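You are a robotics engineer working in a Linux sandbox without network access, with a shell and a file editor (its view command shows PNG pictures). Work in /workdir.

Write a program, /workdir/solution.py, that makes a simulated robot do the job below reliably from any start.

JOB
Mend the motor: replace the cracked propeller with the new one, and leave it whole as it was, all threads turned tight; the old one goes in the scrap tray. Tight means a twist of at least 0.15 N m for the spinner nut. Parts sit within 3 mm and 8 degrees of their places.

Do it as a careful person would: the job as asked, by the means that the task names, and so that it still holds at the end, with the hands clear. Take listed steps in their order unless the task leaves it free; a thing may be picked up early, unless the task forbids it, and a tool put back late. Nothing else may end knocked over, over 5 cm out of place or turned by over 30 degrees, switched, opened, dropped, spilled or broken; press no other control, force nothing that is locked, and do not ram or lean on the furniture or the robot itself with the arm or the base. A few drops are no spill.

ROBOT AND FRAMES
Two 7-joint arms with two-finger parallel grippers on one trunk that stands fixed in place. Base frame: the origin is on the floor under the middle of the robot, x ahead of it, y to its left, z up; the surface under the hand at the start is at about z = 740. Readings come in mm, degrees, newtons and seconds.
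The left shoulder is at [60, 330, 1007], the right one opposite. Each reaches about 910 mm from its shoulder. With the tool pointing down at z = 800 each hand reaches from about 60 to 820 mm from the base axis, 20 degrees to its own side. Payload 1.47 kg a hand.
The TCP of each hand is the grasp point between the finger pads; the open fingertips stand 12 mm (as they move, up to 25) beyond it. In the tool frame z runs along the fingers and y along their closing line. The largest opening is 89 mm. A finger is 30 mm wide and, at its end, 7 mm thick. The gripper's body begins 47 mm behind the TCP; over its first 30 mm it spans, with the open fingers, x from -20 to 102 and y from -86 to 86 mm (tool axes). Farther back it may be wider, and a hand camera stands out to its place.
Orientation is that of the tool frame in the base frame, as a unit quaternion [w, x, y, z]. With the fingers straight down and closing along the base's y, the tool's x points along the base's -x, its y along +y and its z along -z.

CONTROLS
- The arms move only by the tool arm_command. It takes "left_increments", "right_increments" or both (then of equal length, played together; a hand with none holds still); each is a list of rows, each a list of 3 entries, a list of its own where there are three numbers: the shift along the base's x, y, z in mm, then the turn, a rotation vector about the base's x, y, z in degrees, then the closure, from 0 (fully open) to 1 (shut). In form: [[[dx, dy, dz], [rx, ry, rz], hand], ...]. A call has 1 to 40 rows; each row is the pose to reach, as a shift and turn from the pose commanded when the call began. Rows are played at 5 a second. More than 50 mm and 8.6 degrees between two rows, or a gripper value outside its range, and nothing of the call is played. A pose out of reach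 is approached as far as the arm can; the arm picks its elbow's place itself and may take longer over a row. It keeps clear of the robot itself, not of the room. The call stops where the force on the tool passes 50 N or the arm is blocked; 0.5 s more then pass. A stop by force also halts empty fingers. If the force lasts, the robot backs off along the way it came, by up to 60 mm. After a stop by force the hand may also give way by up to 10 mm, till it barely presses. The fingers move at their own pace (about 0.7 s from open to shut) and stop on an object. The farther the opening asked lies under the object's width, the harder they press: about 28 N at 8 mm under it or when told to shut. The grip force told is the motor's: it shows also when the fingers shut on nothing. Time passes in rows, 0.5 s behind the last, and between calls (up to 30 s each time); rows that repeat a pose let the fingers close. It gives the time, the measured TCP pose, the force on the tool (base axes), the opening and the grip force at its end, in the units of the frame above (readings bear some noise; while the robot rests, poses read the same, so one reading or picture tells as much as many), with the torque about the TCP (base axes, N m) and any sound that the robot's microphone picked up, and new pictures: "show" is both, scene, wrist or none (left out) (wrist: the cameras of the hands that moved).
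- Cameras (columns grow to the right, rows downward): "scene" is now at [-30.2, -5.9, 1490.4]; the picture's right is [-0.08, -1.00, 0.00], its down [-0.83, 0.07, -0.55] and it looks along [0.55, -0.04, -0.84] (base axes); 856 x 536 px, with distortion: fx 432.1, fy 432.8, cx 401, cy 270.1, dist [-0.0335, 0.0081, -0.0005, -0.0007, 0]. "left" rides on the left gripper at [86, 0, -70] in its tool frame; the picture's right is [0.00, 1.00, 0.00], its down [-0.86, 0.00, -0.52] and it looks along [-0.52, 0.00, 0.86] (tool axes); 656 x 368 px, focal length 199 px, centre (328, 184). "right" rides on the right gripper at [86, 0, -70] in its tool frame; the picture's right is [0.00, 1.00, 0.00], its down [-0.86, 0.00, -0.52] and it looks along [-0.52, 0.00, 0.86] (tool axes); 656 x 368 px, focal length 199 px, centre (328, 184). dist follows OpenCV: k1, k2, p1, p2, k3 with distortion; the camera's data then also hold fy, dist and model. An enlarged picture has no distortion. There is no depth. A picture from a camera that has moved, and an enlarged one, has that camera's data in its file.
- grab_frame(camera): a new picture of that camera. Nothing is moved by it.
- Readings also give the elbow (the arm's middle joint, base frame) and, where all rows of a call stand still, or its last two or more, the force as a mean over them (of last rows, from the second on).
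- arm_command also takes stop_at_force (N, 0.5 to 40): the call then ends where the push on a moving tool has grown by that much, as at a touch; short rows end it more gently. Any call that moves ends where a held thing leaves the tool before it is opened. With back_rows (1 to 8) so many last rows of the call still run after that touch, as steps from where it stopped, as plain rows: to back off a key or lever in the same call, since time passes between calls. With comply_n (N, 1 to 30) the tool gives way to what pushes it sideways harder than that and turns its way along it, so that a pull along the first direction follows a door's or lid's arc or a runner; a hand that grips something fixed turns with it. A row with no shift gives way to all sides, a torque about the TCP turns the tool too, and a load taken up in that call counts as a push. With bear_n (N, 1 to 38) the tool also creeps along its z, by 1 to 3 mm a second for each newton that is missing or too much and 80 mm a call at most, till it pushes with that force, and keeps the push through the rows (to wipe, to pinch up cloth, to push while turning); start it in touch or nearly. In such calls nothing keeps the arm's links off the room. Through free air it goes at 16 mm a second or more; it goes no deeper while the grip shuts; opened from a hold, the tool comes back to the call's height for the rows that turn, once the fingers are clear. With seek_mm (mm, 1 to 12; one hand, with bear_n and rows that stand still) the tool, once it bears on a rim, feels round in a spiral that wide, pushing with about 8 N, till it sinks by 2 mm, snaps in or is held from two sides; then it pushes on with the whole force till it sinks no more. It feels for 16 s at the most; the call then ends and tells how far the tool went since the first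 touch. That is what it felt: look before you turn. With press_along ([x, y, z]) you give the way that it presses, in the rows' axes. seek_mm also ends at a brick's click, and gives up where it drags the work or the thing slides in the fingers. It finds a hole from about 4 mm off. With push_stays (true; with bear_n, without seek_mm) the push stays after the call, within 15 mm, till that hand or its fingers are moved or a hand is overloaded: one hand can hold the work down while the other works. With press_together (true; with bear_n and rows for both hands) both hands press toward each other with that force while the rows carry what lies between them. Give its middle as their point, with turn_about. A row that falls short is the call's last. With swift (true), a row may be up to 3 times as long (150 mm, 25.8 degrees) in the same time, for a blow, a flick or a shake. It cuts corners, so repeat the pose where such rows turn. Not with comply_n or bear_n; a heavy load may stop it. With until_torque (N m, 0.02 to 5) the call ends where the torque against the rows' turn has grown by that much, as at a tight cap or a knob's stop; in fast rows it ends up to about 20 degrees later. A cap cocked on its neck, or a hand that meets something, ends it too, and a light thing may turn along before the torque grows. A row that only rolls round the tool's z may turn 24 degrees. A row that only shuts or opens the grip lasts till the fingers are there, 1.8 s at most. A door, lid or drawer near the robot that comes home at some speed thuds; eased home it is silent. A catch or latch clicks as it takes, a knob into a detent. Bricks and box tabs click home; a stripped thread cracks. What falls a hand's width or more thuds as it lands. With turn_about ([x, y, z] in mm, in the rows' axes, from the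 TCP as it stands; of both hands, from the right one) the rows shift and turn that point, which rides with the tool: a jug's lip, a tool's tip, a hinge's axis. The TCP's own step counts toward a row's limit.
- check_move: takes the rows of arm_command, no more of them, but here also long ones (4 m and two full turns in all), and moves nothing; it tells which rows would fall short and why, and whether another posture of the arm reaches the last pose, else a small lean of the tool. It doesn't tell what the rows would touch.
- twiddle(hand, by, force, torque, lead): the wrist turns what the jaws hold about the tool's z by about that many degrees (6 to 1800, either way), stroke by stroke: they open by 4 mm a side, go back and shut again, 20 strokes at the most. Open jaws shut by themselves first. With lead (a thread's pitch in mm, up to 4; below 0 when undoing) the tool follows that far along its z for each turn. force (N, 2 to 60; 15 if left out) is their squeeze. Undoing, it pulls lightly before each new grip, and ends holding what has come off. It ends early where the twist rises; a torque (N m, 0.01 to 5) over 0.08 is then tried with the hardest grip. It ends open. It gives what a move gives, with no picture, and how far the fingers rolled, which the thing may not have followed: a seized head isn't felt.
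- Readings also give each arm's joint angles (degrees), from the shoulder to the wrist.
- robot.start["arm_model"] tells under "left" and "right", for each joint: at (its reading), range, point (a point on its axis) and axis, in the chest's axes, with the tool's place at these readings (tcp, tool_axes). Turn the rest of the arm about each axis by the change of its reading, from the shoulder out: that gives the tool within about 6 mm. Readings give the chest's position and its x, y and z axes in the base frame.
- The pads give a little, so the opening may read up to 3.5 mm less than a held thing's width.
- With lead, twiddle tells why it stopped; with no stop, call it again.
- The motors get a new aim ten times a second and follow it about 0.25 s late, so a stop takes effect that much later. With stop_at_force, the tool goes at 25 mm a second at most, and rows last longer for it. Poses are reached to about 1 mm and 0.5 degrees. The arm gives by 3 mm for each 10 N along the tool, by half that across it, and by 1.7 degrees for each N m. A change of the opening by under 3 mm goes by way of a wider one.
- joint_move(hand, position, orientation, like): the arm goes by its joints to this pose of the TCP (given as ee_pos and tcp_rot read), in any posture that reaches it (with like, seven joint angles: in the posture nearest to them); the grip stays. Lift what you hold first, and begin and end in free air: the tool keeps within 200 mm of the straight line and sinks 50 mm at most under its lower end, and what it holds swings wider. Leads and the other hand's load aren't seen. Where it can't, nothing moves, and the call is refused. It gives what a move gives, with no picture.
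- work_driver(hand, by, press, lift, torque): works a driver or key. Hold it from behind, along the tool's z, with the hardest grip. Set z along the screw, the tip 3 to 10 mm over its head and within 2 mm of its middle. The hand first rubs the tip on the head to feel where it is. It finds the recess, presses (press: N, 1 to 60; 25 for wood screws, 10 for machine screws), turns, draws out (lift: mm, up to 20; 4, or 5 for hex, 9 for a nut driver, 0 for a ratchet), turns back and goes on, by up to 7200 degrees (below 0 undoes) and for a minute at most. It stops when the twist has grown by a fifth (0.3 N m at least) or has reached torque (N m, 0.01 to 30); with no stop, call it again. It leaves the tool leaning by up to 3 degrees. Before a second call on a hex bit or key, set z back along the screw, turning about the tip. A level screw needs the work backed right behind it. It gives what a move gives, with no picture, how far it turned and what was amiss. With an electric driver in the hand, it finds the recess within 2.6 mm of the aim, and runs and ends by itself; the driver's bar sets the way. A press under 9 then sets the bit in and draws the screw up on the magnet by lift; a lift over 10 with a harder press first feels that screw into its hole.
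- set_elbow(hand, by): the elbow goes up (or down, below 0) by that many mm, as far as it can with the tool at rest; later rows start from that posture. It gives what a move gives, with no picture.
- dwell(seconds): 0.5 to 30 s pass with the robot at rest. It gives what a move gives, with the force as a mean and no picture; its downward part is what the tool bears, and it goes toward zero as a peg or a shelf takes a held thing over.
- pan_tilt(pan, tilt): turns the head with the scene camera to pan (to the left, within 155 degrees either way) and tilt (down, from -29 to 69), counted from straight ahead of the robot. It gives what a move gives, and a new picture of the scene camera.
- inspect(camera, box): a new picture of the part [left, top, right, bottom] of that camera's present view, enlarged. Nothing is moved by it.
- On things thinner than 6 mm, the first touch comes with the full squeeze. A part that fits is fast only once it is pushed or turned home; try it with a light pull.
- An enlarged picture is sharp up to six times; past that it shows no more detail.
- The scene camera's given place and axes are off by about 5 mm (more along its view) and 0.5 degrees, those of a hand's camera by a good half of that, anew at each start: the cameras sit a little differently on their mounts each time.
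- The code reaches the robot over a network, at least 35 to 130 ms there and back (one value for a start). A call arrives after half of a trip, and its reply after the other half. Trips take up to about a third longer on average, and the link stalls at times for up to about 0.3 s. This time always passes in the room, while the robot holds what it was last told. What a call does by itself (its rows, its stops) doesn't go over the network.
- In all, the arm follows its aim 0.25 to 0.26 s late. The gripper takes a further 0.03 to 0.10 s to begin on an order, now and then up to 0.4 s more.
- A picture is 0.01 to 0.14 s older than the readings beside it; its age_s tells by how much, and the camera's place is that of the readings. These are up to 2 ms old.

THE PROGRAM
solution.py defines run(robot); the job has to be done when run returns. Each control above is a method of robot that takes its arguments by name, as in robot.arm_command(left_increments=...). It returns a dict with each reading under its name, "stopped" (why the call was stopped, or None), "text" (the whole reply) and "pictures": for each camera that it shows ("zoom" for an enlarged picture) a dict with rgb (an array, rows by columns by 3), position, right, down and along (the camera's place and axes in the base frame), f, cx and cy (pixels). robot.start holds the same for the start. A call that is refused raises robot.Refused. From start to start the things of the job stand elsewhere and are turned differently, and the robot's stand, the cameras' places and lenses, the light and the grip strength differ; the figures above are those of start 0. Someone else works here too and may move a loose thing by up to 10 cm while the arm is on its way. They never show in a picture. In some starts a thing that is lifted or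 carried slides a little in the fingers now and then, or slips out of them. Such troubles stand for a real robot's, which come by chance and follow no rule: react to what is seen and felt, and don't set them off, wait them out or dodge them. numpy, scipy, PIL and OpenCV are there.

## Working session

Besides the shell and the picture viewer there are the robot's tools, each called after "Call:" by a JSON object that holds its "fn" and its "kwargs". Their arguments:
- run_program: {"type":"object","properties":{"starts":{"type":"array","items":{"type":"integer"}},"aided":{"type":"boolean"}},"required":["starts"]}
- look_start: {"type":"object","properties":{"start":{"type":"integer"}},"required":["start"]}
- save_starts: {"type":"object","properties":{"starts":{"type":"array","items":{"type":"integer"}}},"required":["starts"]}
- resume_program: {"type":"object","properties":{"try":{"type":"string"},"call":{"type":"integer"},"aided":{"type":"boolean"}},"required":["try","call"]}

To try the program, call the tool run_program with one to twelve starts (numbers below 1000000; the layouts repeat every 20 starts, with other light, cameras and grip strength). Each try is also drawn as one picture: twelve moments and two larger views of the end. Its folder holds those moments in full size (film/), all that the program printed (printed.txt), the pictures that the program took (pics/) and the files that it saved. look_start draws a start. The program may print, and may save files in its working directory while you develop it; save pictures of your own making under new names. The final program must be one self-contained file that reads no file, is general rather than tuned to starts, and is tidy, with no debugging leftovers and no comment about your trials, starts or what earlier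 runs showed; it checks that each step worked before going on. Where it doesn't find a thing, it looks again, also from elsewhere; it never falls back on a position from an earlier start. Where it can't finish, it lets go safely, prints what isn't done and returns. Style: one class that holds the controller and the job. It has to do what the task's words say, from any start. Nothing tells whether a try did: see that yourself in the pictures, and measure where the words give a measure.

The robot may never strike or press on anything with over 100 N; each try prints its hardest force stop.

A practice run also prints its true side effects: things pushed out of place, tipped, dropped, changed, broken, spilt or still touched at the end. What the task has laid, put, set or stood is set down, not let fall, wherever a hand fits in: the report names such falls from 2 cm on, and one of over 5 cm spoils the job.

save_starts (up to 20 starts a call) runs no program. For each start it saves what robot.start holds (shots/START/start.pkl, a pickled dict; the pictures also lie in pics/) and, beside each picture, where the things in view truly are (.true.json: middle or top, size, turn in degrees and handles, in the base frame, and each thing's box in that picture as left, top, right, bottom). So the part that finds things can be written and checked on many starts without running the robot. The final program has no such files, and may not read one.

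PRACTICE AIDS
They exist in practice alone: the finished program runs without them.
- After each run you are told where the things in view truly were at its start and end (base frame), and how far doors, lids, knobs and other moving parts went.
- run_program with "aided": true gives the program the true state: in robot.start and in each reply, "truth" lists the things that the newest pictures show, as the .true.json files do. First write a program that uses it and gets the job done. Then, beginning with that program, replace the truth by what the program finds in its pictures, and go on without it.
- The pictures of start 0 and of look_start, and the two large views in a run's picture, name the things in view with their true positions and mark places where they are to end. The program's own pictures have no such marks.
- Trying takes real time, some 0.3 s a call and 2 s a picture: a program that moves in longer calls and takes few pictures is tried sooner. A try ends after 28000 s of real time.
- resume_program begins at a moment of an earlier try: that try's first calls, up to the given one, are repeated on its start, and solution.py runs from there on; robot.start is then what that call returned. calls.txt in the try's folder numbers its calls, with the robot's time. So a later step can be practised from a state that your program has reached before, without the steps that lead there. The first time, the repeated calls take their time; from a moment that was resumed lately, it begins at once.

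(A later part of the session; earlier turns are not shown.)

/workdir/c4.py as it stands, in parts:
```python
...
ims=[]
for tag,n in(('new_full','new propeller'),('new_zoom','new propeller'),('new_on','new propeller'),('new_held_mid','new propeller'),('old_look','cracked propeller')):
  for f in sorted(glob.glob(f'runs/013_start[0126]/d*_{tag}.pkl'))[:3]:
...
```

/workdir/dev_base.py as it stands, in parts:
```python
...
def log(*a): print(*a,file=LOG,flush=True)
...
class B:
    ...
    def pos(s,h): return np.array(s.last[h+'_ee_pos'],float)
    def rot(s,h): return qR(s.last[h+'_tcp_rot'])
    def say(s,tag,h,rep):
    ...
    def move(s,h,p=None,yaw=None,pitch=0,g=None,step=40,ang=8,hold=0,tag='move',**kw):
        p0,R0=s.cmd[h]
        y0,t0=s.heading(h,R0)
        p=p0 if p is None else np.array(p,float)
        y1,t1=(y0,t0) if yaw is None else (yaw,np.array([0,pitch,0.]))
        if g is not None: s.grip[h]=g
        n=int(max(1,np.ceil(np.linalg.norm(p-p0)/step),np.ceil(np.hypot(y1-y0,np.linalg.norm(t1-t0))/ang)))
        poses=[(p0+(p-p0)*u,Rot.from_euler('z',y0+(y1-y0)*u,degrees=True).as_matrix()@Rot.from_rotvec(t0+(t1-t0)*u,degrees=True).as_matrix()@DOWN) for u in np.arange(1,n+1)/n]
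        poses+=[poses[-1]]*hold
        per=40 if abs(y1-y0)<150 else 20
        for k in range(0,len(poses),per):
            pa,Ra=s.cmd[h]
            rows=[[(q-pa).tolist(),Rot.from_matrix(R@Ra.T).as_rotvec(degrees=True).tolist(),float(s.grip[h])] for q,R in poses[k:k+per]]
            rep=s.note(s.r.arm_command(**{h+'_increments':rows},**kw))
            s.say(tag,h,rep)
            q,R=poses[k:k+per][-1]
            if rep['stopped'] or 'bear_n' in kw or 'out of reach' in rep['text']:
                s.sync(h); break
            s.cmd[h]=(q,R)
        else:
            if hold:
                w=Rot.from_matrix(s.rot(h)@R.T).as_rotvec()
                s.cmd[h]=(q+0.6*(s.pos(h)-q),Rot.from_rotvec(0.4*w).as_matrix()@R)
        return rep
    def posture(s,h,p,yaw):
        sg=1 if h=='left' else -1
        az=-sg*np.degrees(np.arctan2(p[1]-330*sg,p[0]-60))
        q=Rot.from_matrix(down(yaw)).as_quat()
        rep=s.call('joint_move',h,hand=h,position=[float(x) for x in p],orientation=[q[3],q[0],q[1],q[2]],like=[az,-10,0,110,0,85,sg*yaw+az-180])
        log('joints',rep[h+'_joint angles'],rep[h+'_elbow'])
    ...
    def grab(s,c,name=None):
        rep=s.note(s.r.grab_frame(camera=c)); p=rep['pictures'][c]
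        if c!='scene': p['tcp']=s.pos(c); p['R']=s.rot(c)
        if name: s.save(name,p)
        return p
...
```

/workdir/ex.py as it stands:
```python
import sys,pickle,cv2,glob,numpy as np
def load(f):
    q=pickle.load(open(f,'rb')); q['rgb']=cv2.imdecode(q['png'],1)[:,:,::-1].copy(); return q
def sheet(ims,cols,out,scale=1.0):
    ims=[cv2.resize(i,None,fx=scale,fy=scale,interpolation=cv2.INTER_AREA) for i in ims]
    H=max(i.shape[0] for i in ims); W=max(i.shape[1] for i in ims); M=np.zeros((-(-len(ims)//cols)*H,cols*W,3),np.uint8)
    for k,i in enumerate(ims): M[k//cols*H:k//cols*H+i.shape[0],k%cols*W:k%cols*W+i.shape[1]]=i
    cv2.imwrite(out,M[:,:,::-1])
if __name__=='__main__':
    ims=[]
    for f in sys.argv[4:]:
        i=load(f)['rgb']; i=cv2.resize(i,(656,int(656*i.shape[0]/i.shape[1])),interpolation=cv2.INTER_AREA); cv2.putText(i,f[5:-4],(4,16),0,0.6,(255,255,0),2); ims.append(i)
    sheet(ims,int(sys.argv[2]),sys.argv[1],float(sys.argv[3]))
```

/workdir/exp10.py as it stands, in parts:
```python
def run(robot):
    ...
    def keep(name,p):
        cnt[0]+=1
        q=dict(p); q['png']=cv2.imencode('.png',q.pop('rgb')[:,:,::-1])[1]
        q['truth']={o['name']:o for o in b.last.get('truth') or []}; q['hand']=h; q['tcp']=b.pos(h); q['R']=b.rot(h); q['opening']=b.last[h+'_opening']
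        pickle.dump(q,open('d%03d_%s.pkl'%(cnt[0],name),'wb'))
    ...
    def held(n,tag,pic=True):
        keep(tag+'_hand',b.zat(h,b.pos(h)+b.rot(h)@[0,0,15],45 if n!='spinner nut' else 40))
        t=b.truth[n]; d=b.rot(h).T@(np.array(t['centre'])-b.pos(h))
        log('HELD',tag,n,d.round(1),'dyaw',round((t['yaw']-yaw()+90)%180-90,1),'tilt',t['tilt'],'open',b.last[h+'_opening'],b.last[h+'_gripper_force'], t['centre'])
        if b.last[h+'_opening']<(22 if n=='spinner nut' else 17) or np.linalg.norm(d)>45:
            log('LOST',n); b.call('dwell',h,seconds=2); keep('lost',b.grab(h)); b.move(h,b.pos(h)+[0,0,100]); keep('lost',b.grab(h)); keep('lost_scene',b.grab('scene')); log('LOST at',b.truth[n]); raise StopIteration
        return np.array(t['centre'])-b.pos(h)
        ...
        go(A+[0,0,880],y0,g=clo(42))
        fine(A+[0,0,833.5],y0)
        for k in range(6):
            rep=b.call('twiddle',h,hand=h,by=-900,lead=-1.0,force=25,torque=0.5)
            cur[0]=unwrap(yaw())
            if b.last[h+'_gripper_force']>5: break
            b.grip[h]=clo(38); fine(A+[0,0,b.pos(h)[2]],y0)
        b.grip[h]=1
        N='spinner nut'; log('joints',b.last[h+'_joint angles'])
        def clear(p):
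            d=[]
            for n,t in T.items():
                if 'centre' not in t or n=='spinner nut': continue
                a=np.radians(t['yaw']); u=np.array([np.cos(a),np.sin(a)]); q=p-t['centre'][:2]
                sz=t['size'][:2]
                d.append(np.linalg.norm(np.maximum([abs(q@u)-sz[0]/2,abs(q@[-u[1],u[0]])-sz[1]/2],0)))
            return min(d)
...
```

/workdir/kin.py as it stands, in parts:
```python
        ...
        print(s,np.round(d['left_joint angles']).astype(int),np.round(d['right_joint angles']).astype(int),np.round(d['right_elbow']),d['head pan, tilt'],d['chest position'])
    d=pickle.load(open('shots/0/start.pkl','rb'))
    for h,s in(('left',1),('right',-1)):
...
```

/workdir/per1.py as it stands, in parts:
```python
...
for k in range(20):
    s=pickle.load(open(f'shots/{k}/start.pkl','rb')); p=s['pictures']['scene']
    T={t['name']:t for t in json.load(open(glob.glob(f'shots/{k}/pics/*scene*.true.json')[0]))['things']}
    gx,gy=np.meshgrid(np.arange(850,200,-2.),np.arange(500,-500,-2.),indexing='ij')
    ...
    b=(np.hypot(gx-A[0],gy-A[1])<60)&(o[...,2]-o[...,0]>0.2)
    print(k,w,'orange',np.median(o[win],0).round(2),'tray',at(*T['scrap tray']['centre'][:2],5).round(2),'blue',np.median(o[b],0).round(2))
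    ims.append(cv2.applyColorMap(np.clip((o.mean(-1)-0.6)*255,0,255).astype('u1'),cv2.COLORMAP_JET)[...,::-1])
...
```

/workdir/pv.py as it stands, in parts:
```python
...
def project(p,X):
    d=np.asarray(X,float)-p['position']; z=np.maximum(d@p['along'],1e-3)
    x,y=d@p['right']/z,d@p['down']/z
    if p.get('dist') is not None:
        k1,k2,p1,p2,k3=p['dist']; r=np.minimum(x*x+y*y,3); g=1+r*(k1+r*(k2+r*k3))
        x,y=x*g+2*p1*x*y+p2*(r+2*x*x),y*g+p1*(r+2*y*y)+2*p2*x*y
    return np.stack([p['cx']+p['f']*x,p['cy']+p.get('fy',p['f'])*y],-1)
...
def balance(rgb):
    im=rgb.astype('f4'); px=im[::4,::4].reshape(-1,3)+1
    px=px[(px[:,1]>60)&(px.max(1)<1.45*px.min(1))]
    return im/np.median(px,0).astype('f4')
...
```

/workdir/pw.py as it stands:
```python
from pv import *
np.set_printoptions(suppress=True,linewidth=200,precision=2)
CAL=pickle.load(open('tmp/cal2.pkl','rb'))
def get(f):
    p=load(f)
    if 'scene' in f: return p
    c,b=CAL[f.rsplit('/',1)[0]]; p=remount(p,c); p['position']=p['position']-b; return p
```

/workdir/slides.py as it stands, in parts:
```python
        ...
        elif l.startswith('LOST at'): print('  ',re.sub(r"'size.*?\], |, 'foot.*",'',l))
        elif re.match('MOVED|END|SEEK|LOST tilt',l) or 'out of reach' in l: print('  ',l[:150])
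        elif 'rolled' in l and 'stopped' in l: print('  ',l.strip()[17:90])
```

View /workdir/tmp/a.png

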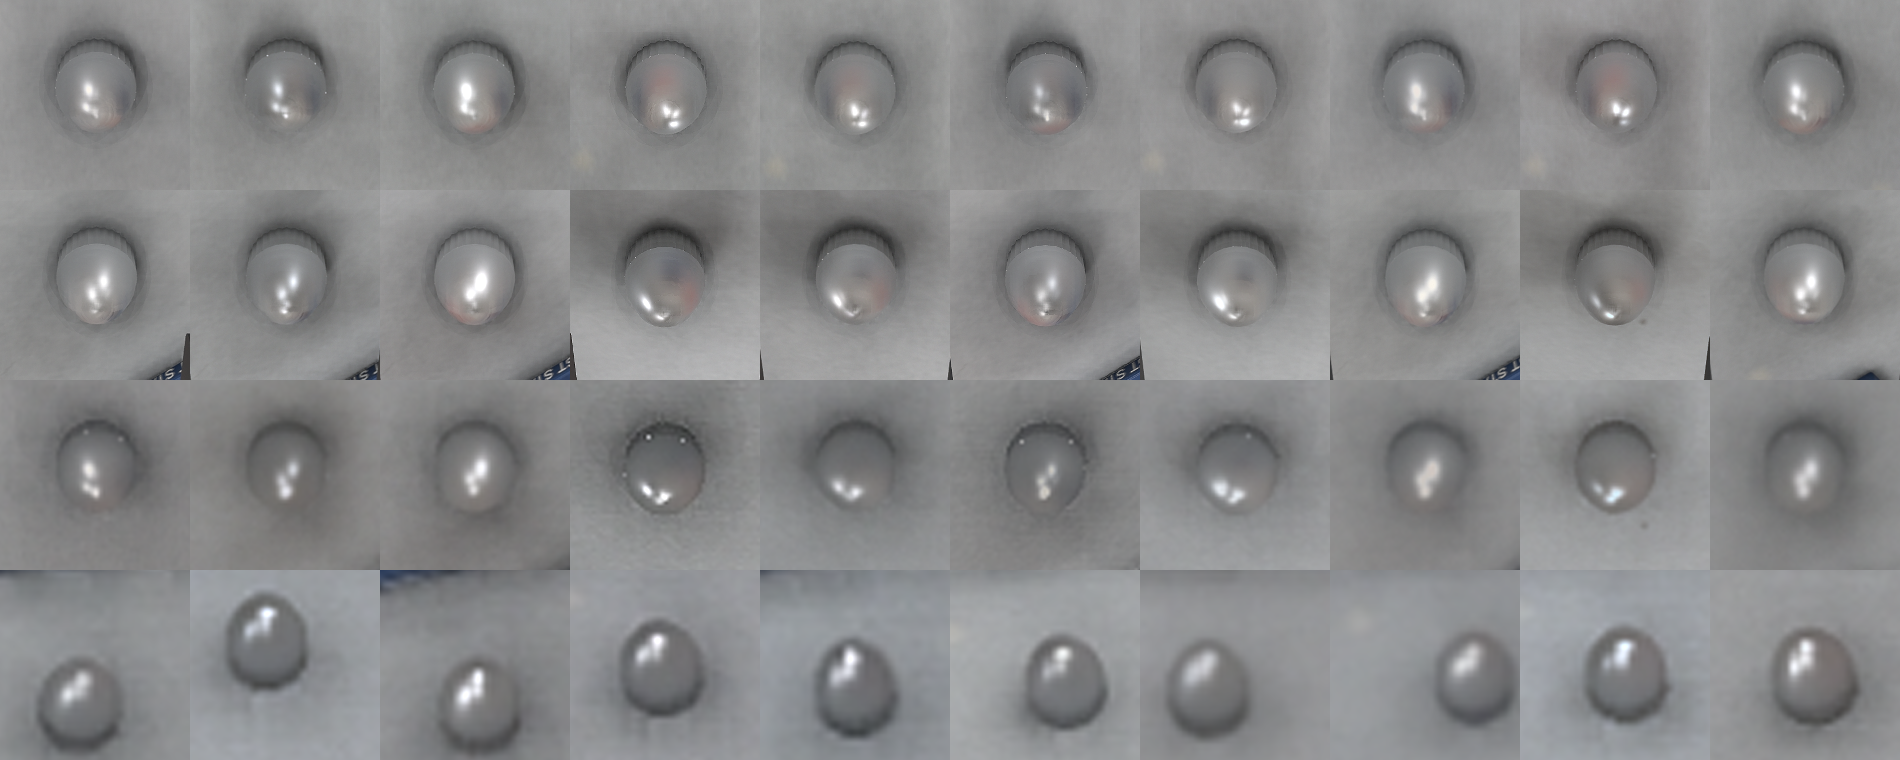

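```bash
cd /workdir && cat > c6.py <<'EOF'
from pw import *
import time
def plan(p,im,C,half,s):
    n=int(half/s); a=np.arange(-n,n+1)*s
    gx,gy=np.meshgrid(a,a,indexing='ij'); X=np.stack([gx,gy,gx*0],-1)+C
    return sample(p,im,X),X
def sample(p,im,X):
    uv=(project(p,X)-.5).astype('f4'); sh=uv.shape[:-1]; uv=uv.reshape(-1,sh[-1],2)
    return cv2.remap(im,uv[...,0],uv[...,1],cv2.INTER_LINEAR).reshape(sh+im.shape[2:])
def nutscore(p,im,X):
    lum=np.log(im.mean(-1)+.05); tint=(im.max(-1)-im.min(-1))/(im.max(-1)+.05)
    e=np.dstack([lum,tint,im.mean(-1)]).astype('f4')
    d=p['position']-X; az=np.arctan2(d[...,1],d[...,0])
    v=[];t=[]
    for a in np.radians(np.arange(-100,101,20)):
        u=np.stack([np.cos(az+a),np.sin(az+a),0*az],-1)
        up=np.array([0,0,1.])
        inner,rim,outer=(sample(p,e,X+u*r+up*z) for r,z in((8,22),(13.3,.5),(19,0)))
        v.append(np.minimum(outer[...,0]-rim[...,0],inner[...,0]-rim[...,0]+.05)); t.append(np.maximum(rim[...,1],inner[...,1])+(rim[...,2]<.3)*.5)
    v=np.sort(np.clip(v,-.3,.25),0)
    glint=np.max([sample(p,e,X+[x,y,26])[...,0] for x in(-5,-2.5,0,2.5,5) for y in (-5,-2.5,0,2.5,5)],0)-sample(p,e,X+[0,0,12]+d*[1,1,0]/np.linalg.norm(d[...,:2],axis=-1,keepdims=True)*13)[...,0]
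    return v[:8].mean(0)+.3*np.clip(glint,0,.4)-np.clip(np.mean(t,0)-.12,0,1)*1.,v.mean(0),glint
if __name__=='__main__':
  for tag in('nut_table','nut_near','nut_full','scene','new_full','tray_done'):
    print(tag)
    for r in sorted(CAL):
      f=sorted(glob.glob(f'{r}/d*_{tag}.pkl'))[-1 if tag!='scene' else 1]
      p=get(f); t=p['truth'].get('spinner nut')
      if t is None: continue
      im=balance(p['rgb']); C=np.array(t['centre'][:2]+[740.])
      k=p['f']/np.linalg.norm(C-p['position']); im=cv2.GaussianBlur(im,(0,0),max(.6*k,.3))
      t0=time.time(); o,X=plan(p,im,C,250 if tag in('nut_full','scene') else 120,1.5); s,v,g=nutscore(p,im,X)
      near=np.linalg.norm(X-C,axis=-1)<25; i=np.unravel_index(np.argmax(np.where(near,s,-9)),s.shape); j=np.unravel_index(np.argmax(np.where(near,-9,s)),s.shape)
      print('  ',r[5:].ljust(12),(X[i]-C)[:2],'%.2f (%.2f %.2f) other %.2f (%.2f %.2f)'%(s[i],v[i],g[i],s[j],v[j],g[j]),(X[j]-C)[:2].round(),'%.1fs'%(time.time()-t0))
EOF
python3 c6.py
```

```text
nut_table
   012_start13  [0. 3.] 0.33 (0.22 0.84) other 0.08 (0.08 0.14) [ 21. -15.] 0.3s
   013_start0   [0.  1.5] 0.30 (0.20 0.76) other 0.07 (0.06 0.17) [-18. -20.] 0.3s
   013_start1   [0.  1.5] 0.34 (0.23 0.93) other 0.11 (0.03 0.30) [ 12. -24.] 0.3s
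   013_start2   [0. 0.] 0.32 (0.21 0.66) other 0.08 (0.06 0.16) [-21.  15.] 0.3s
   013_start3   [0. 0.] 0.32 (0.21 0.74) other 0.07 (0.05 0.15) [-24.   8.] 0.3s
   013_start5   [0.  1.5] 0.30 (0.20 0.71) other 0.08 (0.10 0.40) [ 64. -46.] 0.3s
   013_start6   [ 0.  -1.5] 0.30 (0.20 0.75) other 0.07 (0.04 0.16) [-24.   8.] 0.3s
   013_start7   [-1.5  1.5] 0.31 (0.21 0.65) other 0.09 (0.04 0.23) [ 14. -22.] 0.3s
   013_start8   [0. 0.] 0.29 (0.19 0.65) other 0.09 (0.16 0.62) [66. 51.] 0.3s
   013_start9   [0.  1.5] 0.34 (0.23 0.89) other 0.14 (0.07 0.70) [-66. -60.] 0.3s
nut_near
   012_start13  [-1.5  1.5] 0.36 (0.24 0.74) other 0.30 (0.20 0.79) [63. -3.] 0.3s
   013_start0   [-1.5  1.5] 0.36 (0.24 0.77) other 0.21 (0.13 1.25) [  6. -74.] 0.3s
   013_start1   [0. 0.] 0.33 (0.22 0.68) other 0.33 (0.22 0.80) [63. -2.] 0.3s
   013_start2   [1.5 1.5] 0.37 (0.25 1.04) other 0.18 (0.12 1.28) [-62.  30.] 0.3s
   013_start3   [3.  1.5] 0.36 (0.24 1.02) other 0.21 (0.14 1.49) [-34. -64.] 0.3s
   013_start5   [0. 0.] 0.34 (0.23 0.44) other 0.25 (0.21 0.97) [63.  4.] 0.3s
   013_start6   [1.5 0. ] 0.36 (0.24 0.94) other 0.23 (0.15 1.17) [-62.  30.] 0.3s
   013_start7   [-1.5  1.5] 0.34 (0.23 0.74) other 0.31 (0.21 0.84) [64.  0.] 0.3s
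   013_start8   [1.5 0. ] 0.36 (0.24 0.82) other 0.22 (0.14 1.22) [-62.  33.] 0.3s
   013_start9   [-1.5  1.5] 0.34 (0.23 0.78) other 0.23 (0.15 1.06) [69.  9.] 0.3s
nut_full
   012_start13  [ 0.  -1.5] 0.31 (0.20 0.60) other 0.19 (0.09 0.79) [246.  94.] 0.9s
   013_start0   [1.5 0. ] 0.31 (0.21 0.68) other 0.20 (0.12 0.64) [-156.   -3.] 0.8s
   013_start1   [0. 0.] 0.30 (0.20 0.78) other 0.20 (0.09 0.40) [216.  62.] 0.8s
   013_start2   [-1.5  0. ] 0.33 (0.22 0.87) other 0.15 (0.14 0.75) [122.   6.] 0.9s
   013_start3   [0. 0.] 0.32 (0.22 0.76) other 0.12 (0.05 0.44) [48. 70.] 0.9s
   013_start5   [ 1.5 -1.5] 0.29 (0.19 0.51) other 0.19 (0.15 0.41) [96. 76.] 0.9s
   013_start6   [-1.5 -1.5] 0.31 (0.21 0.72) other 0.12 (0.04 0.47) [ 56. -60.] 0.9s
   013_start7   [1.5 0. ] 0.31 (0.21 0.58) other 0.18 (0.07 0.49) [207.  94.] 0.9s
   013_start8   [-3.  -1.5] 0.30 (0.20 0.62) other 0.15 (0.05 0.39) [-218.  190.] 0.9s
   013_start9   [0. 0.] 0.32 (0.21 0.70) other 0.19 (0.09 0.43) [242. 234.] 0.9s
scene
   012_start13  [-7.5  4.5] 0.28 (0.19 0.56) other 0.20 (0.10 0.57) [226. 128.] 1.1s
   013_start0   [18.  6.] 0.25 (0.16 0.66) other 0.13 (0.03 0.44) [-212.  244.] 1.1s
   013_start1   [-10.5   1.5] 0.29 (0.19 0.84) other 0.18 (0.08 0.53) [222. -34.] 1.1s
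   013_start2   [7.5 3. ] 0.28 (0.18 0.60) other 0.14 (0.04 0.37) [ 249. -218.] 1.1s
   013_start3   [0. 0.] 0.24 (0.16 0.62) other 0.10 (0.02 0.81) [-147.  234.] 1.1s
   013_start5   [ 1.5 -4.5] 0.26 (0.17 0.55) other 0.19 (0.08 0.51) [ 231. -160.] 1.0s
   013_start6   [0. 9.] 0.30 (0.20 0.52) other 0.16 (0.16 0.69) [122.  42.] 1.1s
   013_start7   [  1.5 -15. ] 0.26 (0.17 0.52) other 0.18 (0.07 0.52) [200.  20.] 1.1s
   013_start8   [ 4.5 -1.5] 0.25 (0.16 0.60) other 0.13 (0.03 0.52) [-220.  249.] 1.1s
   013_start9   [ 0.  -1.5] 0.30 (0.20 0.75) other 0.19 (0.08 0.54) [244. 219.] 1.1s
new_full
   012_start13  [ 9.  10.5] 0.17 (0.08 0.39) other 0.23 (0.21 0.59) [54. 64.] 0.3s
   013_start0   [ 0.  -4.5] 0.33 (0.22 0.62) other 0.06 (0.01 0.28) [ -6. -34.] 0.2s
   013_start1   [  9. -15.] -0.05 (0.04 0.22) other 0.14 (0.12 0.63) [112. -44.] 0.3s
   013_start2   [-24.  -6.] -0.38 (0.00 0.00) other 0.14 (0.10 0.63) [120. -56.] 0.3s
   013_start3   [-24.  -6.] -0.38 (0.00 0.00) other 0.12 (0.18 0.70) [87. 52.] 0.3s
   013_start5   [-3.  -4.5] 0.32 (0.22 0.58) other 0.10 (0.00 0.40) [-18. -24.] 0.2s
   013_start6   [-4.5 -3. ] 0.33 (0.22 0.52) other 0.12 (0.17 0.65) [56. 38.] 0.3s
   013_start7   [-1.5  0. ] 0.35 (0.24 0.62) other 0.10 (0.06 0.63) [64. 69.] 0.3s
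   013_start8   [-1.5  3. ] 0.25 (0.17 0.60) other 0.10 (0.10 0.76) [99. 74.] 0.3s
   013_start9   [-24.  -6.] -0.38 (0.00 0.00) other -0.37 (0.02 0.00) [-120. -118.] 0.3s
tray_done
   012_start13  [-1.5  1.5] 0.35 (0.23 0.64) other 0.19 (0.12 0.50) [58. 75.] 0.2s
   013_start0   [-3.   4.5] 0.32 (0.21 0.71) other 0.17 (0.11 0.63) [58. 75.] 0.2s
   013_start1   [-1.5  3. ] 0.35 (0.23 0.70) other 0.30 (0.20 1.09) [ 78. 108.] 0.2s
   013_start2   [-1.5  0. ] 0.35 (0.24 0.92) other 0.18 (0.11 0.65) [57. 72.] 0.2s
   013_start3   [0.  1.5] 0.35 (0.24 0.87) other 0.17 (0.10 0.41) [60. 78.] 0.2s
   013_start5   [-4.5  4.5] 0.32 (0.21 0.58) other 0.26 (0.17 1.05) [-34. 118.] 0.2s
   013_start6   [-1.5  1.5] 0.35 (0.24 0.62) other 0.21 (0.13 0.42) [58. 75.] 0.2s
   013_start7   [-1.5  3. ] 0.35 (0.24 0.65) other 0.17 (0.10 0.37) [58. 76.] 0.3s
   013_start8   [-3.  3.] 0.34 (0.23 0.74) other 0.12 (0.06 0.36) [58. 76.] 0.2s
   013_start9   [-4.5  6. ] 0.35 (0.23 0.70) other 0.18 (0.11 0.41) [57. -4.] 0.2s
```

```bash
cd /workdir && cat > c7.py <<'EOF'
from pw import *
from c6 import sample,plan
for r in sorted(CAL)[:5]:
    out=[]
    for f in sorted(glob.glob(r+'/d*')):
        if not any(t in f for t in('cal','nut_table','nut_near','_full','tray','new_on','old_look','new_near')): continue
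        p=load(f); px=p['rgb'][::4,::4].reshape(-1,3)+1.; px=px[(px[:,1]>60)&(px.max(1)<1.45*px.min(1))]
        out.append('%.2f/%d'%(np.median(np.log(px[:,0]/px[:,2])),np.median(px[:,1])))
    print(r[5:],' '.join(out))
# bell
for r in sorted(CAL)[:3]:
    P=[get(f) for f in sorted(glob.glob(r+'/d*_cal.pkl'))]; A=np.array(P[0]['truth']['spinner nut']['centre'])*[1,1,0]
    a=np.radians(np.arange(0,360,5)); U=np.stack([np.cos(a),np.sin(a),0*a],-1)
    ims=[balance(p['rgb']) for p in P]
    for z in(782,785,788,791):
        row=[]
        for dy in(0,20):
          for rad in(9,11,13,15):
            c=np.concatenate([sample(p,im,A+U*rad+[0,dy,z])[None][0].reshape(-1,3) for p,im in zip(P,ims)])
            row.append(np.mean(c[:,0]>1.8*c[:,1]+.05))
        print(z,np.array(row))
# nut edge
print('nut')
for tag in('nut_near','nut_table'):
  for r in sorted(CAL):
    p=get(sorted(glob.glob(f'{r}/d*_{tag}.pkl'))[-1]); C=np.array(p['truth']['spinner nut']['centre'][:2]+[740.])
    lum=cv2.GaussianBlur(np.log(balance(p['rgb']).mean(-1)+.05),(0,0),1); c=C+[1.5,-1.5,0]
    for w in(3.5,2,1.5):
        d=p['position']-c; a=np.arctan2(d[1],d[0])+np.radians(np.arange(-75,76,3)); U=np.stack([np.cos(a),np.sin(a),0*a],-1)
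        t=np.arange(-w,w+.01,.1); prof=sample(p,lum,c+U[:,None]*(13+t)[None,:,None])
        prof=ndi.gaussian_filter(prof,(1.5,2),mode='nearest'); g=np.maximum(-np.gradient(prof,axis=1),0)**3
        off=(g@t)/(g.sum(1)+1e-12)
        f=least_squares(lambda v:np.r_[U[:,:2]@v[:2]+v[2]-off,v[2]*.3],np.zeros(3),loss='soft_l1',f_scale=.2); c=c+[f.x[0],f.x[1],0]
    e=p['R'].T@(c-C); print(tag,r[5:].ljust(12),e[:2],'r %.2f'%f.x[2],'rms %.2f'%f.fun.std())
EOF
python3 c7.py
```

```text
012_start13 -0.07/163 -0.07/153 -0.07/158 -0.07/162 -0.07/156 -0.07/160 -0.07/155 -0.06/163 -0.06/161 -0.06/167 -0.06/165 -0.03/102 -0.06/164 -0.07/171 -0.06/164 -0.07/144
013_start0 0.14/124 0.14/128 0.14/120 0.14/138 0.14/132 0.14/144 0.15/123 0.14/146 0.14/139 0.14/135 0.14/123 0.14/128 0.18/91 0.14/144 0.14/130 0.14/152 0.15/119
013_start1 0.05/146 0.05/144 0.05/141 0.05/148 0.05/138 0.05/143 0.05/127 0.06/145 0.06/145 0.06/139 0.06/162 0.05/144 0.07/108 0.05/153 0.05/157 0.05/149 0.05/133
013_start2 0.02/136 0.02/144 0.02/147 0.02/134 0.02/122 0.02/144 0.02/129 0.03/141 0.03/147 0.03/134 0.03/139 0.03/150 0.05/115 0.03/151 0.02/150 0.03/142 0.03/120
013_start3 0.01/144 0.00/139 0.00/139 0.01/133 0.01/134 0.00/137 0.01/129 0.02/147 0.01/154 0.01/151 0.01/135 0.02/144 0.03/106 0.01/151 0.01/136 0.01/159 0.01/107
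782 [0.17 0.25 0.28 0.05 0.01 0.02 0.04 0.04]
785 [0.15 0.24 0.36 0.01 0.01 0.02 0.04 0.05]
788 [0.13 0.23 0.27 0.04 0.01 0.03 0.05 0.07]
791 [0.03 0.21 0.25 0.09 0.03 0.06 0.08 0.06]
782 [0.18 0.26 0.27 0.05 0.01 0.02 0.03 0.04]
785 [0.16 0.26 0.35 0.01 0.01 0.03 0.04 0.05]
788 [0.14 0.25 0.27 0.05 0.01 0.04 0.06 0.07]
791 [0.02 0.22 0.24 0.08 0.02 0.06 0.08 0.07]
782 [0.17 0.25 0.24 0.05 0.01 0.02 0.03 0.04]
785 [0.16 0.25 0.37 0.01 0.01 0.02 0.04 0.05]
788 [0.14 0.24 0.28 0.03 0.01 0.03 0.05 0.06]
791 [0.05 0.22 0.23 0.07 0.02 0.06 0.07 0.07]
nut
nut_near 012_start13  [-0.87  0.48] r -0.38 rms 0.07
nut_near 013_start0   [-0.82  0.42] r -0.48 rms 0.07
nut_near 013_start1   [-1.17 -0.2 ] r -0.29 rms 0.06
nut_near 013_start2   [-1.28 -0.16] r -0.65 rms 0.07
nut_near 013_start3   [-0.69  0.05] r -0.45 rms 0.05
nut_near 013_start5   [-1.39  0.1 ] r -0.37 rms 0.05
nut_near 013_start6   [-1.61  0.6 ] r -0.41 rms 0.05
nut_near 013_start7   [-1.69  0.12] r -0.30 rms 0.06
nut_near 013_start8   [-0.91 -0.15] r -0.60 rms 0.06
nut_near 013_start9   [-0.94 -0.2 ] r -0.36 rms 0.06
nut_table 012_start13  [-0.49  0.25] r -0.56 rms 0.05
nut_table 013_start0   [-0.34  0.11] r -0.68 rms 0.07
nut_table 013_start1   [-1.15 -0.34] r -0.40 rms 0.05
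nut_table 013_start2   [-0.99  0.18] r -0.62 rms 0.04
nut_table 013_start3   [-1.1  -0.27] r -0.64 rms 0.04
nut_table 013_start5   [-1.2   0.42] r -0.55 rms 0.06
nut_table 013_start6   [-0.38  0.21] r -0.65 rms 0.04
nut_table 013_start7   [-1.01 -0.43] r -0.41 rms 0.05
nut_table 013_start8   [-0.46  0.26] r -0.70 rms 0.04
nut_table 013_start9   [-1.08 -0.51] r -0.55 rms 0.06
```

```bash
cd /workdir && cat > core.py <<'EOF'
"""Replace the cracked propeller of the motor with the new one.

One hand does the job while the other waits at the side: it unscrews the spinner
nut and stands it on the table, lays the cracked propeller in the scrap tray,
puts the new one on the shaft and screws the nut back on, tight.

Lengths are in mm and angles in degrees, in the base frame.  Heights named by
constants count from the table top.  A pose of a flat thing is [x, y, z, yaw].
"""
import cv2
import numpy as np
from scipy import ndimage
from scipy.optimize import least_squares
from scipy.spatial import cKDTree
from scipy.spatial.transform import Rotation

UP = np.array([0.0, 0.0, 1.0])
DOWN = np.diag([-1.0, 1.0, -1.0])       # tool axes at yaw 0, fingers straight down
SHOULDER_X, SHOULDER_Y = 60.0, 330.0
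FULL_OPENING = 89.3
FINGER_REACH = 24.6                     # shut fingertips beyond the TCP

# The stand: a blue plate with four screws, its x along the plate's length.
PLATE_TOP = 8.2
SCREWS = np.array([[x, y, 0.0] for x in (-51, 51) for y in (-26, 26)])
SHAFT_OFFSET = 10.0                     # from the plate's middle, along its length
BELL_TOP, BELL_RADIUS = 45.0, 13.0
HUB_SEAT = 60.0                         # middle of a propeller that is home
SHAFT_TOP = 76.0

# The nut; its heights are those of its base.
NUT_WIDTH, NUT_HEIGHT = 26.0, 31.0
NUT_SEAT, THREAD_START = 66.0, 72.0
NUT_GRIP = 27.5                         # TCP above the nut's base
PITCH = 1.0
TIGHT = 0.22                            # N m, with a margin over the 0.15 asked for

# The propellers and the tray.
HUB_WIDTH, HUB_HALF_HEIGHT = 20.0, 6.0
HUB_GRIP = 21.0                         # TCP above the hub's middle
BLADE = np.array([[10, 4.7], [20, 6.6], [30, 8.8], [42, 10.4], [55, 9.7], [68, 8.0],
                  [82, 5.0], [88, 2.5]])        # radius, half width
TRAY_FLOOR, TRAY_RIM = 4.0, 25.0

# Per thing: its colour, its outline in one quadrant, and the least match that counts.
PROPELLER = np.vstack([[[0, 10], [6, 8]], BLADE])
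SHAPES = {
    "stand": ("blue", np.array([[0, 35], [60, 35]]), 0.35),
    "tray": ("red", np.array([[0, 50], [115, 50]]), 0.5),
    "new propeller": ("orange", PROPELLER, 0.55),
    "cracked propeller": ("grey", PROPELLER, 0.45),
}

# Heights of the TCP.
CARRY, LOOK, TRAVEL, PARK = 118.0, 145.0, 225.0, 370.0

# Views of the stand: wrist yaw, pitch, range, and how far off the picture's middle it lies.
STAND_VIEWS = [(90, 0, 255, 0), (90, 25, 240, 0), (35, 0, 260, 20),
               (90, -15, 290, 0), (180, 0, 260, 28), (270, 0, 255, 0)]


class PropellerJob:
    """Controller and job.  A step that goes wrong raises RuntimeError and is tried again."""

    def __init__(self, robot):
        self.robot = robot
        self.state = dict(robot.start)
        self.table = 740.0
        self.white = {}                 # colour cast of each camera
        self.mount = np.zeros(6)        # correction of the hand camera, in the tool frame
        self.shift = {name: np.zeros(3) for name in ("scene", "left", "right")}
        self.seen = {}                  # where each thing was last seen or put
        self.on_shaft = {"nut", "cracked propeller"}
        self.held = None
        self.axis = self.blade_yaw = self.clutter = None
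        self.use("right")

    # ------------------------------------------------------------------ geometry

    @staticmethod
    def turn(yaw):
        return Rotation.from_euler("z", yaw, degrees=True).as_matrix()

    @staticmethod
    def rays(angles):
        """Level unit vectors at these angles."""
        angles = np.radians(angles)
        return np.stack([np.cos(angles), np.sin(angles), np.zeros_like(angles)], -1)

    @staticmethod
    def blade_angle(angle):
        """The same line's angle between -90 and 90."""
        return (angle + 90) % 180 - 90

    @staticmethod
    def grid(centre, half, step):
        """A level square of points, indexed by x and then y."""
        ticks = np.arange(-int(half / step), int(half / step) + 1) * step
        x, y = np.meshgrid(ticks, ticks, indexing="ij")
        return np.stack([x, y, np.zeros_like(x)], -1) + centre[:3]

    def at(self, place, height):
        """The point at this height over the table, above a place."""
        return np.array([place[0], place[1], self.table + height])

    # ------------------------------------------------------------------ the arm

    def use(self, hand):
        self.hand = hand
        self.side = 1 if hand == "left" else -1
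        self.closure = max(0.0, 1 - self.opening / FULL_OPENING)
        self.aim = (self.tcp, self.axes)

    @property
    def tcp(self):
        return np.array(self.state[self.hand + "_ee_pos"], float)

    @property
    def axes(self):
        w, x, y, z = self.state[self.hand + "_tcp_rot"]
        return Rotation.from_quat([x, y, z, w]).as_matrix()

    @property
    def opening(self):
        return self.state[self.hand + "_opening"]

    @property
    def yaw(self):
        return self.attitude(self.axes)[0]

    def call(self, control, **arguments):
        reply = getattr(self.robot, control)(**arguments)
        self.state.update(reply)
        return reply

    def bearing(self, place):
        """How far inward of the shoulder a place lies."""
        inward = SHOULDER_Y - self.side * place[1]
        return np.degrees(np.arctan2(inward, place[0] - SHOULDER_X))

    def wrist_angle(self, place, yaw):
        """About where the last joint stands when the tool points down there."""
        return self.side * yaw + self.bearing(place) - 180

    def attitude(self, axes):
        """The yaw, unwrapped by the last joint's reading, and the tilt of tool axes."""
        level = axes @ DOWN
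        yaw = np.degrees(np.arctan2(level[1, 0] - level[0, 1], level[0, 0] + level[1, 1]))
        excess = self.state[self.hand + "_joint angles"][6] - self.wrist_angle(self.tcp, yaw)
        yaw += self.side * 360 * round(excess / 360)
        return yaw, Rotation.from_matrix(self.turn(-yaw) @ level).as_rotvec(degrees=True)

    def yaw_along(self, place, line):
        """A tool yaw along a line that the wrist reaches, rather with the camera on the near side."""
        options = [yaw for yaw in line % 180 + 180 * np.arange(-2, 2)
                   if abs(self.wrist_angle(place, yaw)) < 150]
        return min(options, key=lambda yaw: self.side * yaw / 400 - np.cos(np.radians(yaw)))

    def move(self, goal=None, yaw=None, pitch=0, opening=None, step=35, hold=2, **options):
        """Move in a straight line; True if a force that was felt for ended the move."""
        begin, begin_axes = self.aim
        begin_yaw, begin_tilt = self.attitude(begin_axes)
        goal = begin if goal is None else np.asarray(goal, float)
        swing = 0 if yaw is None else yaw - begin_yaw
        lean = np.zeros(3) if yaw is None else np.array([0, pitch, 0]) - begin_tilt
        if opening is not None:
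            self.closure = 1 - opening / FULL_OPENING
        count = int(np.ceil(max(1, np.linalg.norm(goal - begin) / step,
                                np.hypot(swing, np.linalg.norm(lean)) / 8)))
        poses = [(begin + (goal - begin) * part,
                  self.turn(begin_yaw + swing * part)
                  @ Rotation.from_rotvec(begin_tilt + lean * part, degrees=True).as_matrix() @ DOWN)
                 for part in np.minimum(np.arange(1, count + hold + 1) / count, 1)]
        batch = 40 if abs(swing) < 150 else 20
        for first in range(0, len(poses), batch):
            origin, origin_axes = self.aim
            rows = [[(place - origin).tolist(),
                     Rotation.from_matrix(axes @ origin_axes.T).as_rotvec(degrees=True).tolist(),
                     float(self.closure)] for place, axes in poses[first:first + batch]]
            reply = self.call("arm_command", **{self.hand + "_increments": rows}, **options)
            self.aim = poses[first + len(rows) - 1]
            short = "out of reach" in reply["text"]
            if reply["stopped"] or short or "bear_n" in options:
                self.aim = (self.tcp, self.axes)
                self.check_held()
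                if short or not options:
                    raise RuntimeError("the arm stopped short: %s" % (reply["stopped"] or "out of reach"))
                return True
        if hold:
            # The next rows count from the pose commanded, which the joints' friction
            # leaves somewhere between the pose asked for and the pose reached.
            place, axes = self.aim
            lag = Rotation.from_matrix(self.axes @ axes.T).as_rotvec()
            self.aim = (place + 0.6 * (self.tcp - place), Rotation.from_rotvec(0.4 * lag).as_matrix() @ axes)
        self.check_held()
        return False

    def settle(self, goal, yaw):
        """Go to a pose nearby and correct until the hand is there."""
        self.move(goal, yaw, step=12)
        for _ in range(4):
            if np.linalg.norm(self.tcp - goal) < 0.7:
                break
            self.move(goal, yaw, hold=1)

    def lower(self, height, force=4, step=1.5):
        """Go straight down, feeling; True if something was touched."""
        return self.move(self.at(self.aim[0], height), step=step, hold=0, stop_at_force=force)

    def rise(self, height, step=35):
        if self.tcp[2] < self.table + height - 2:
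            self.move(self.at(self.aim[0], height), step=step, hold=0)

    def travel(self, place, height, yaw, opening):
        """Take the empty hand to a height above a place; far moves and turns go over everything."""
        if np.linalg.norm(self.tcp[:2] - place[:2]) > 40 or abs(yaw - self.yaw) > 30:
            self.rise(TRAVEL)
            self.move(self.at(place, max(height, TRAVEL)), yaw, opening=opening, hold=0)
        self.rise(min(height, LOOK))
        self.move(self.at(place, height), yaw, opening=opening, hold=3)

    def carry(self, place, yaw):
        """Lift what is held over the shaft's height and take it to a place."""
        self.rise(CARRY, step=8)
        self.move(self.at(place, CARRY), yaw, step=18)

    def park(self):
        """Raise the hand and take it aside, in the posture that the yaw ranges are reckoned for."""
        self.rise(PARK)
        place, yaw = self.at([330, self.side * 580], PARK), self.side * 130
        x, y, z, w = Rotation.from_matrix(self.turn(yaw) @ DOWN).as_quat()
        self.call("joint_move", hand=self.hand, position=place.tolist(), orientation=[w, x, y, z],
                  like=[self.bearing(place), -10, 0, 110, 0, 85, self.wrist_angle(place, yaw)])
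        self.aim = (self.tcp, self.axes)

    def grips(self, thing):
        width = NUT_WIDTH if thing == "nut" else HUB_WIDTH
        return width - 2.5 < self.opening < width + 1.5 and self.state[self.hand + "_gripper_force"] > 5

    def check_held(self):
        if self.held and self.opening < HUB_WIDTH - 8:
            thing, self.held = self.held, None
            self.seen[thing] = np.append(self.tcp, self.yaw)
            raise RuntimeError("the %s slipped out of the fingers" % thing)

    def grasp(self, thing, place, height, yaw):
        """Feel down round a thing with the fingers as they stand and shut them; True if it is held."""
        self.move(self.at(place, self.aim[0][2] - self.table), yaw, step=12, hold=1)
        if self.lower(height + 3, force=5, step=4):
            raise RuntimeError("something is in the fingers' way at the %s" % thing)
        self.settle(self.at(place, height), yaw)
        before = self.opening
        self.move(opening=0, hold=4)
        if self.grips(thing):
            self.held = thing
            return True
        self.move(opening=before, hold=4)
        return False

    def release(self):
        self.held = None
        self.move(opening=self.opening + 14, hold=4)

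    def twiddle(self, by, force, torque):
        """Turn the nut along its thread; gives why the turning ended early, if it did."""
        reply = self.call("twiddle", hand=self.hand, by=by, force=force, torque=torque,
                          lead=PITCH * float(np.sign(by)))
        self.aim = (self.tcp, self.axes)
        self.closure = 1.0 if self.grips("nut") else 1 - (NUT_WIDTH + 12) / FULL_OPENING
        return reply["stopped"] or ""

    def feel_top(self):
        """The z of whatever tops the shaft, felt with shut fingers."""
        self.travel(self.axis, LOOK, self.yaw_along(self.axis, self.blade_yaw), opening=0)
        self.settle(self.at(self.axis, LOOK - 6), self.yaw)
        touched = self.lower(NUT_SEAT + NUT_HEIGHT + FINGER_REACH - 8, force=3, step=1)
        top = self.tcp[2] - FINGER_REACH
        self.rise(LOOK)
        if not touched:
            raise RuntimeError("no nut is felt on the shaft")
        return top

    # ------------------------------------------------------------------ pictures

    @staticmethod
    def project(view, points):
        """Pixels at which points appear."""
        ray = points - view["position"]
        depth = np.maximum(ray @ view["along"], 1e-3)
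        x, y = ray @ view["right"] / depth, ray @ view["down"] / depth
        if view.get("dist") is not None:
            k1, k2, p1, p2, k3 = view["dist"]
            r2 = np.minimum(x * x + y * y, 3)
            radial = 1 + r2 * (k1 + r2 * (k2 + r2 * k3))
            x, y = (x * radial + 2 * p1 * x * y + p2 * (r2 + 2 * x * x),
                    y * radial + 2 * p2 * x * y + p1 * (r2 + 2 * y * y))
        return np.stack([view["cx"] + view["f"] * x, view["cy"] + view.get("fy", view["f"]) * y], -1)

    def sample(self, view, points, image=None):
        """The picture's values at a two-dimensional array of points; black outside the picture."""
        pixels = np.clip(self.project(view, points) - 0.5, -9, 9999).astype(np.float32)
        return cv2.remap(view["image"] if image is None else image,
                         pixels[..., 0], pixels[..., 1], cv2.INTER_LINEAR)

    @staticmethod
    def remount(view, mount):
        """A hand camera's view, with the camera shifted and turned in the tool frame."""
        tilt = Rotation.from_rotvec(view["axes"] @ mount[3:], degrees=True).as_matrix()
        return dict(view, position=view["position"] + view["axes"] @ mount[:3],
                    **{name: tilt @ view[name] for name in ("right", "down", "along")})

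    def develop(self, camera, picture):
        """Correct a picture's camera, and scale its colours so that the table is 1, 1, 1."""
        image = picture["rgb"].astype(np.float32)
        pixels = image[::4, ::4].reshape(-1, 3) + 1
        pixels = pixels[pixels[:, 1] > 60]
        if not len(pixels):
            raise RuntimeError("the %s camera sees nothing" % camera)
        cast = self.white.get(camera, np.median(pixels / pixels[:, 1:2], 0))
        pixels = pixels / cast
        tint = pixels.max(1) / pixels.min(1)
        level = np.percentile(pixels[tint <= max(1.06, np.percentile(tint, 10)), 1], 60)
        view = dict(picture, image=(image / cast / level).astype(np.float32), cast=cast,
                    position=picture["position"] - self.shift[camera], tcp=self.tcp, axes=self.axes)
        return view if camera == "scene" else self.remount(view, self.mount)

    def look(self, camera=None):
        camera = camera or self.hand
        return self.develop(camera, self.call("grab_frame", camera=camera)["pictures"][camera])

    def look_closely(self, points, margin):
        """An enlarged picture by the hand's camera that holds these points and a margin round them."""
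        start = self.robot.start
        first = start["pictures"][self.hand]
        w, x, y, z = start[self.hand + "_tcp_rot"]
        turned = self.axes @ Rotation.from_quat([x, y, z, w]).as_matrix().T
        now = dict(first, position=self.tcp + turned @ (first["position"] - start[self.hand + "_ee_pos"]),
                   axes=self.axes, **{name: turned @ first[name] for name in ("right", "down", "along")})
        rim = np.atleast_2d(points)[:, None] + margin * self.rays(np.arange(0, 360, 45))
        pixels = self.project(self.remount(now, self.mount), rim).reshape(-1, 2)
        size = first["rgb"].shape[1::-1]
        box = np.concatenate([np.clip(pixels.min(0), 0, np.subtract(size, 40)), np.clip(pixels.max(0), 40, size)])
        reply = self.call("inspect", camera=self.hand, box=[int(edge) for edge in box])
        return self.develop(self.hand, reply["pictures"]["zoom"])

    @staticmethod
    def colours(image):
        """Masks of the colours that the things of the job and their surroundings have."""
        r, g, b = np.moveaxis(image, -1, 0)
        high, low = image.max(-1), image.min(-1)
        warm, hue = r - b > 0.4 * r + 0.04, (g - b) / np.maximum(r - b, 0.01)
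        neutral = high - low < 0.16 * high + 0.02
        paper = (r > 1.075 * b) & (r < 1.3 * b) & (g > 0.75)
        return {"orange": warm & (hue > 0.18) & (hue < 0.5), "red": warm & (hue <= 0.18),
                "blue": b > 1.35 * r + 0.03, "grey": neutral & (g > 0.33) & (g < 0.66),
                "paper": paper, "table": neutral & ~paper & (g > 0.66) & (g < 1.35),
                "hidden": high < 0.3}

    # ------------------------------------------------------------------ finding things

    def match(self, view, thing, centre, reach, yaws=range(0, 180, 4)):
        """The pose of a flat thing within reach of a centre, at the centre's z, or None."""
        colour, outline, least = SHAPES[thing]
        step, size = (2.0 if reach > 150 else 1.5), np.linalg.norm(outline[-1]) + 12
        points = self.grid(centre, reach + size, step)
        masks = self.colours(self.sample(view, points))
        inner = (masks[colour] + 0.4 * masks["hidden"]).astype(np.float32)
        outer = (masks[colour] | masks["paper"]).astype(np.float32) + 0.4 * masks["hidden"].astype(np.float32)
        near = np.linalg.norm(points - centre[:3], axis=-1) <= reach
        best = (least, None)
        for yaw in yaws:
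            x, y, _ = np.abs(np.moveaxis(self.grid(np.zeros(3), size, step) @ self.turn(yaw), -1, 0))
            beyond = np.maximum(x - outline[-1, 0], y - np.interp(x, *outline.T))
            inside, band = np.float32(beyond <= 0), np.float32((beyond > 1) & (beyond < 9))
            score = near * (cv2.filter2D(inner, -1, inside / inside.sum())
                            - cv2.filter2D(outer, -1, band / band.sum()))
            index = np.unravel_index(score.argmax(), score.shape)
            if score[index] > best[0]:
                best = (score[index], np.append(points[index], yaw))
        return best[1]

    def fit_blades(self, view, pose):
        """The exact pose of the new propeller from the edges of its blades, or None."""
        radii = np.arange(24, 86, 2.0)
        slope = np.gradient(np.interp(radii, *BLADE.T), radii)
        edge = np.vstack([np.c_[radii, np.interp(radii, *BLADE.T)], np.c_[np.full(6, 88), np.linspace(0, 1.5, 6)]])
        normal = np.vstack([np.c_[-slope, np.ones_like(slope)], np.tile([1, 0], (6, 1))])
        normal /= np.linalg.norm(normal, axis=1, keepdims=True)
        mirrors = [[x, y] for x in (1, -1) for y in (1, -1)]
        edge, normal = (np.pad(np.vstack([part * m for m in mirrors]), ((0, 0), (0, 1))) for part in (edge, normal))
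        orange = cv2.GaussianBlur(view["image"][..., 1] - view["image"][..., 2], (0, 0), 0.7)
        eye = view["position"]
        for span in (7.0, 4.0, 2.5):
            ticks = np.arange(-span, span + 0.1, 0.25)
            lines = (edge[:, None] + ticks[:, None] * normal[:, None]) @ self.turn(pose[3]).T + pose[:3]
            profiles = ndimage.gaussian_filter1d(self.sample(view, lines, orange), 2, axis=1, mode="nearest")
            fall = np.maximum(-np.gradient(profiles, axis=1), 0)
            clear = fall.sum(1) > 0.08
            if clear.mean() < 0.5:
                return None
            weights = fall[clear] ** 3
            found = np.einsum("ij,ijk->ik", weights / weights.sum(1, keepdims=True), lines[clear])

            def misfit(trial):
                level = eye + (found - eye) * (trial[2] - eye[2]) / (found[0, 2] - eye[2])
                local = (level - trial[:3]) @ self.turn(trial[3])
                return ((local - edge[clear]) * normal[clear]).sum(1) - trial[4]

            fit = least_squares(misfit, np.append(pose, 0), loss="soft_l1", f_scale=0.3)
            pose = fit.x[:4]
        return pose if np.median(np.abs(fit.fun)) < 0.6 and abs(fit.x[4]) < 1.2 else None

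    def find_nut(self, view, centre, reach):
        """The pose of the nut standing on the table within reach of a centre, or None.

        It is as grey as the table, but has a seam of shadow at its foot and a glint on top.
        """
        centre = self.at(centre, 0)
        blur = 0.6 * view["f"] / np.linalg.norm(centre - view["position"])
        image = cv2.GaussianBlur(view["image"], (0, 0), max(blur, 0.3))
        high, low = image.max(-1), image.min(-1)
        plain = (high > 0.42) & (high - low < 0.25 * high)
        layers = np.dstack([np.log(image.mean(-1) + 0.05), plain]).astype(np.float32)
        points = self.grid(centre, reach, 1.5)
        toward = view["position"] - points
        facing = np.degrees(np.arctan2(toward[..., 1], toward[..., 0]))
        seams, plains = [], []
        for angle in range(-100, 101, 20):
            out = self.rays(facing + angle)
            body, foot, ground = (self.sample(view, points + out * radius + UP * z, layers)
                                  for radius, z in ((8, 22), (13.3, 0.5), (19, 0)))
            seams.append(np.minimum(ground[..., 0], body[..., 0] + 0.05) - foot[..., 0])
            plains += [body[..., 1], body[..., 1], foot[..., 1], ground[..., 1]]
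        crown = np.array([self.sample(view, points + spot, layers)
                          for spot in self.grid(26 * UP, 6, 3).reshape(-1, 3)])
        glint = crown[..., 0].max(0) - self.sample(view, points + 13 * self.rays(facing) + 12 * UP, layers)[..., 0]
        score = (np.sort(np.clip(seams, -0.3, 0.25), 0)[:8].mean(0) + 0.3 * np.clip(glint, 0, 0.4)
                 - 0.7 * (2 - np.mean(plains, 0) - crown[..., 1].mean(0)))
        index = np.unravel_index(score.argmax(), score.shape)
        return np.append(points[index], 0) if score[index] > 0.19 else None

    def fit_nut(self, view, pose):
        """The exact place of the standing nut from the near edge of its base."""
        light = cv2.GaussianBlur(np.log(view["image"].mean(-1) + 0.05), (0, 0), 1)
        place = self.at(pose, 2)
        for span in (4.0, 2.0, 1.5):
            toward = view["position"] - place
            out = self.rays(np.degrees(np.arctan2(toward[1], toward[0])) + np.arange(-75, 76, 3))
            ticks = np.arange(-span, span + 0.05, 0.1)
            profiles = self.sample(view, place + out[:, None] * (12.6 + ticks[:, None]), light)
            fall = -np.gradient(ndimage.gaussian_filter(profiles, (1.5, 2), mode="nearest"), axis=1)
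            weights = np.maximum(fall, 0) ** 3 + 1e-12
            beyond = weights @ ticks / weights.sum(1)
            place[:2] += least_squares(lambda shift: out[:, :2] @ shift - beyond, np.zeros(2),
                                       loss="soft_l1", f_scale=0.2).x
        return np.append(self.at(place, 0), 0)

    def find_screws(self, view, plate):
        """Pairs of a screw's number and its pixel, for the screws of the plate that show whole."""
        step = 0.3
        points = self.grid(plate, 80, step)
        image = cv2.GaussianBlur(self.sample(view, points), (0, 0), 1)
        blue = self.colours(image)["blue"]
        radius = np.linalg.norm(self.grid(np.zeros(3), 7.5, step), axis=-1)
        ring, core = np.float32((radius > 5.7) & (radius <= 7.5)), np.float32(radius <= 3)
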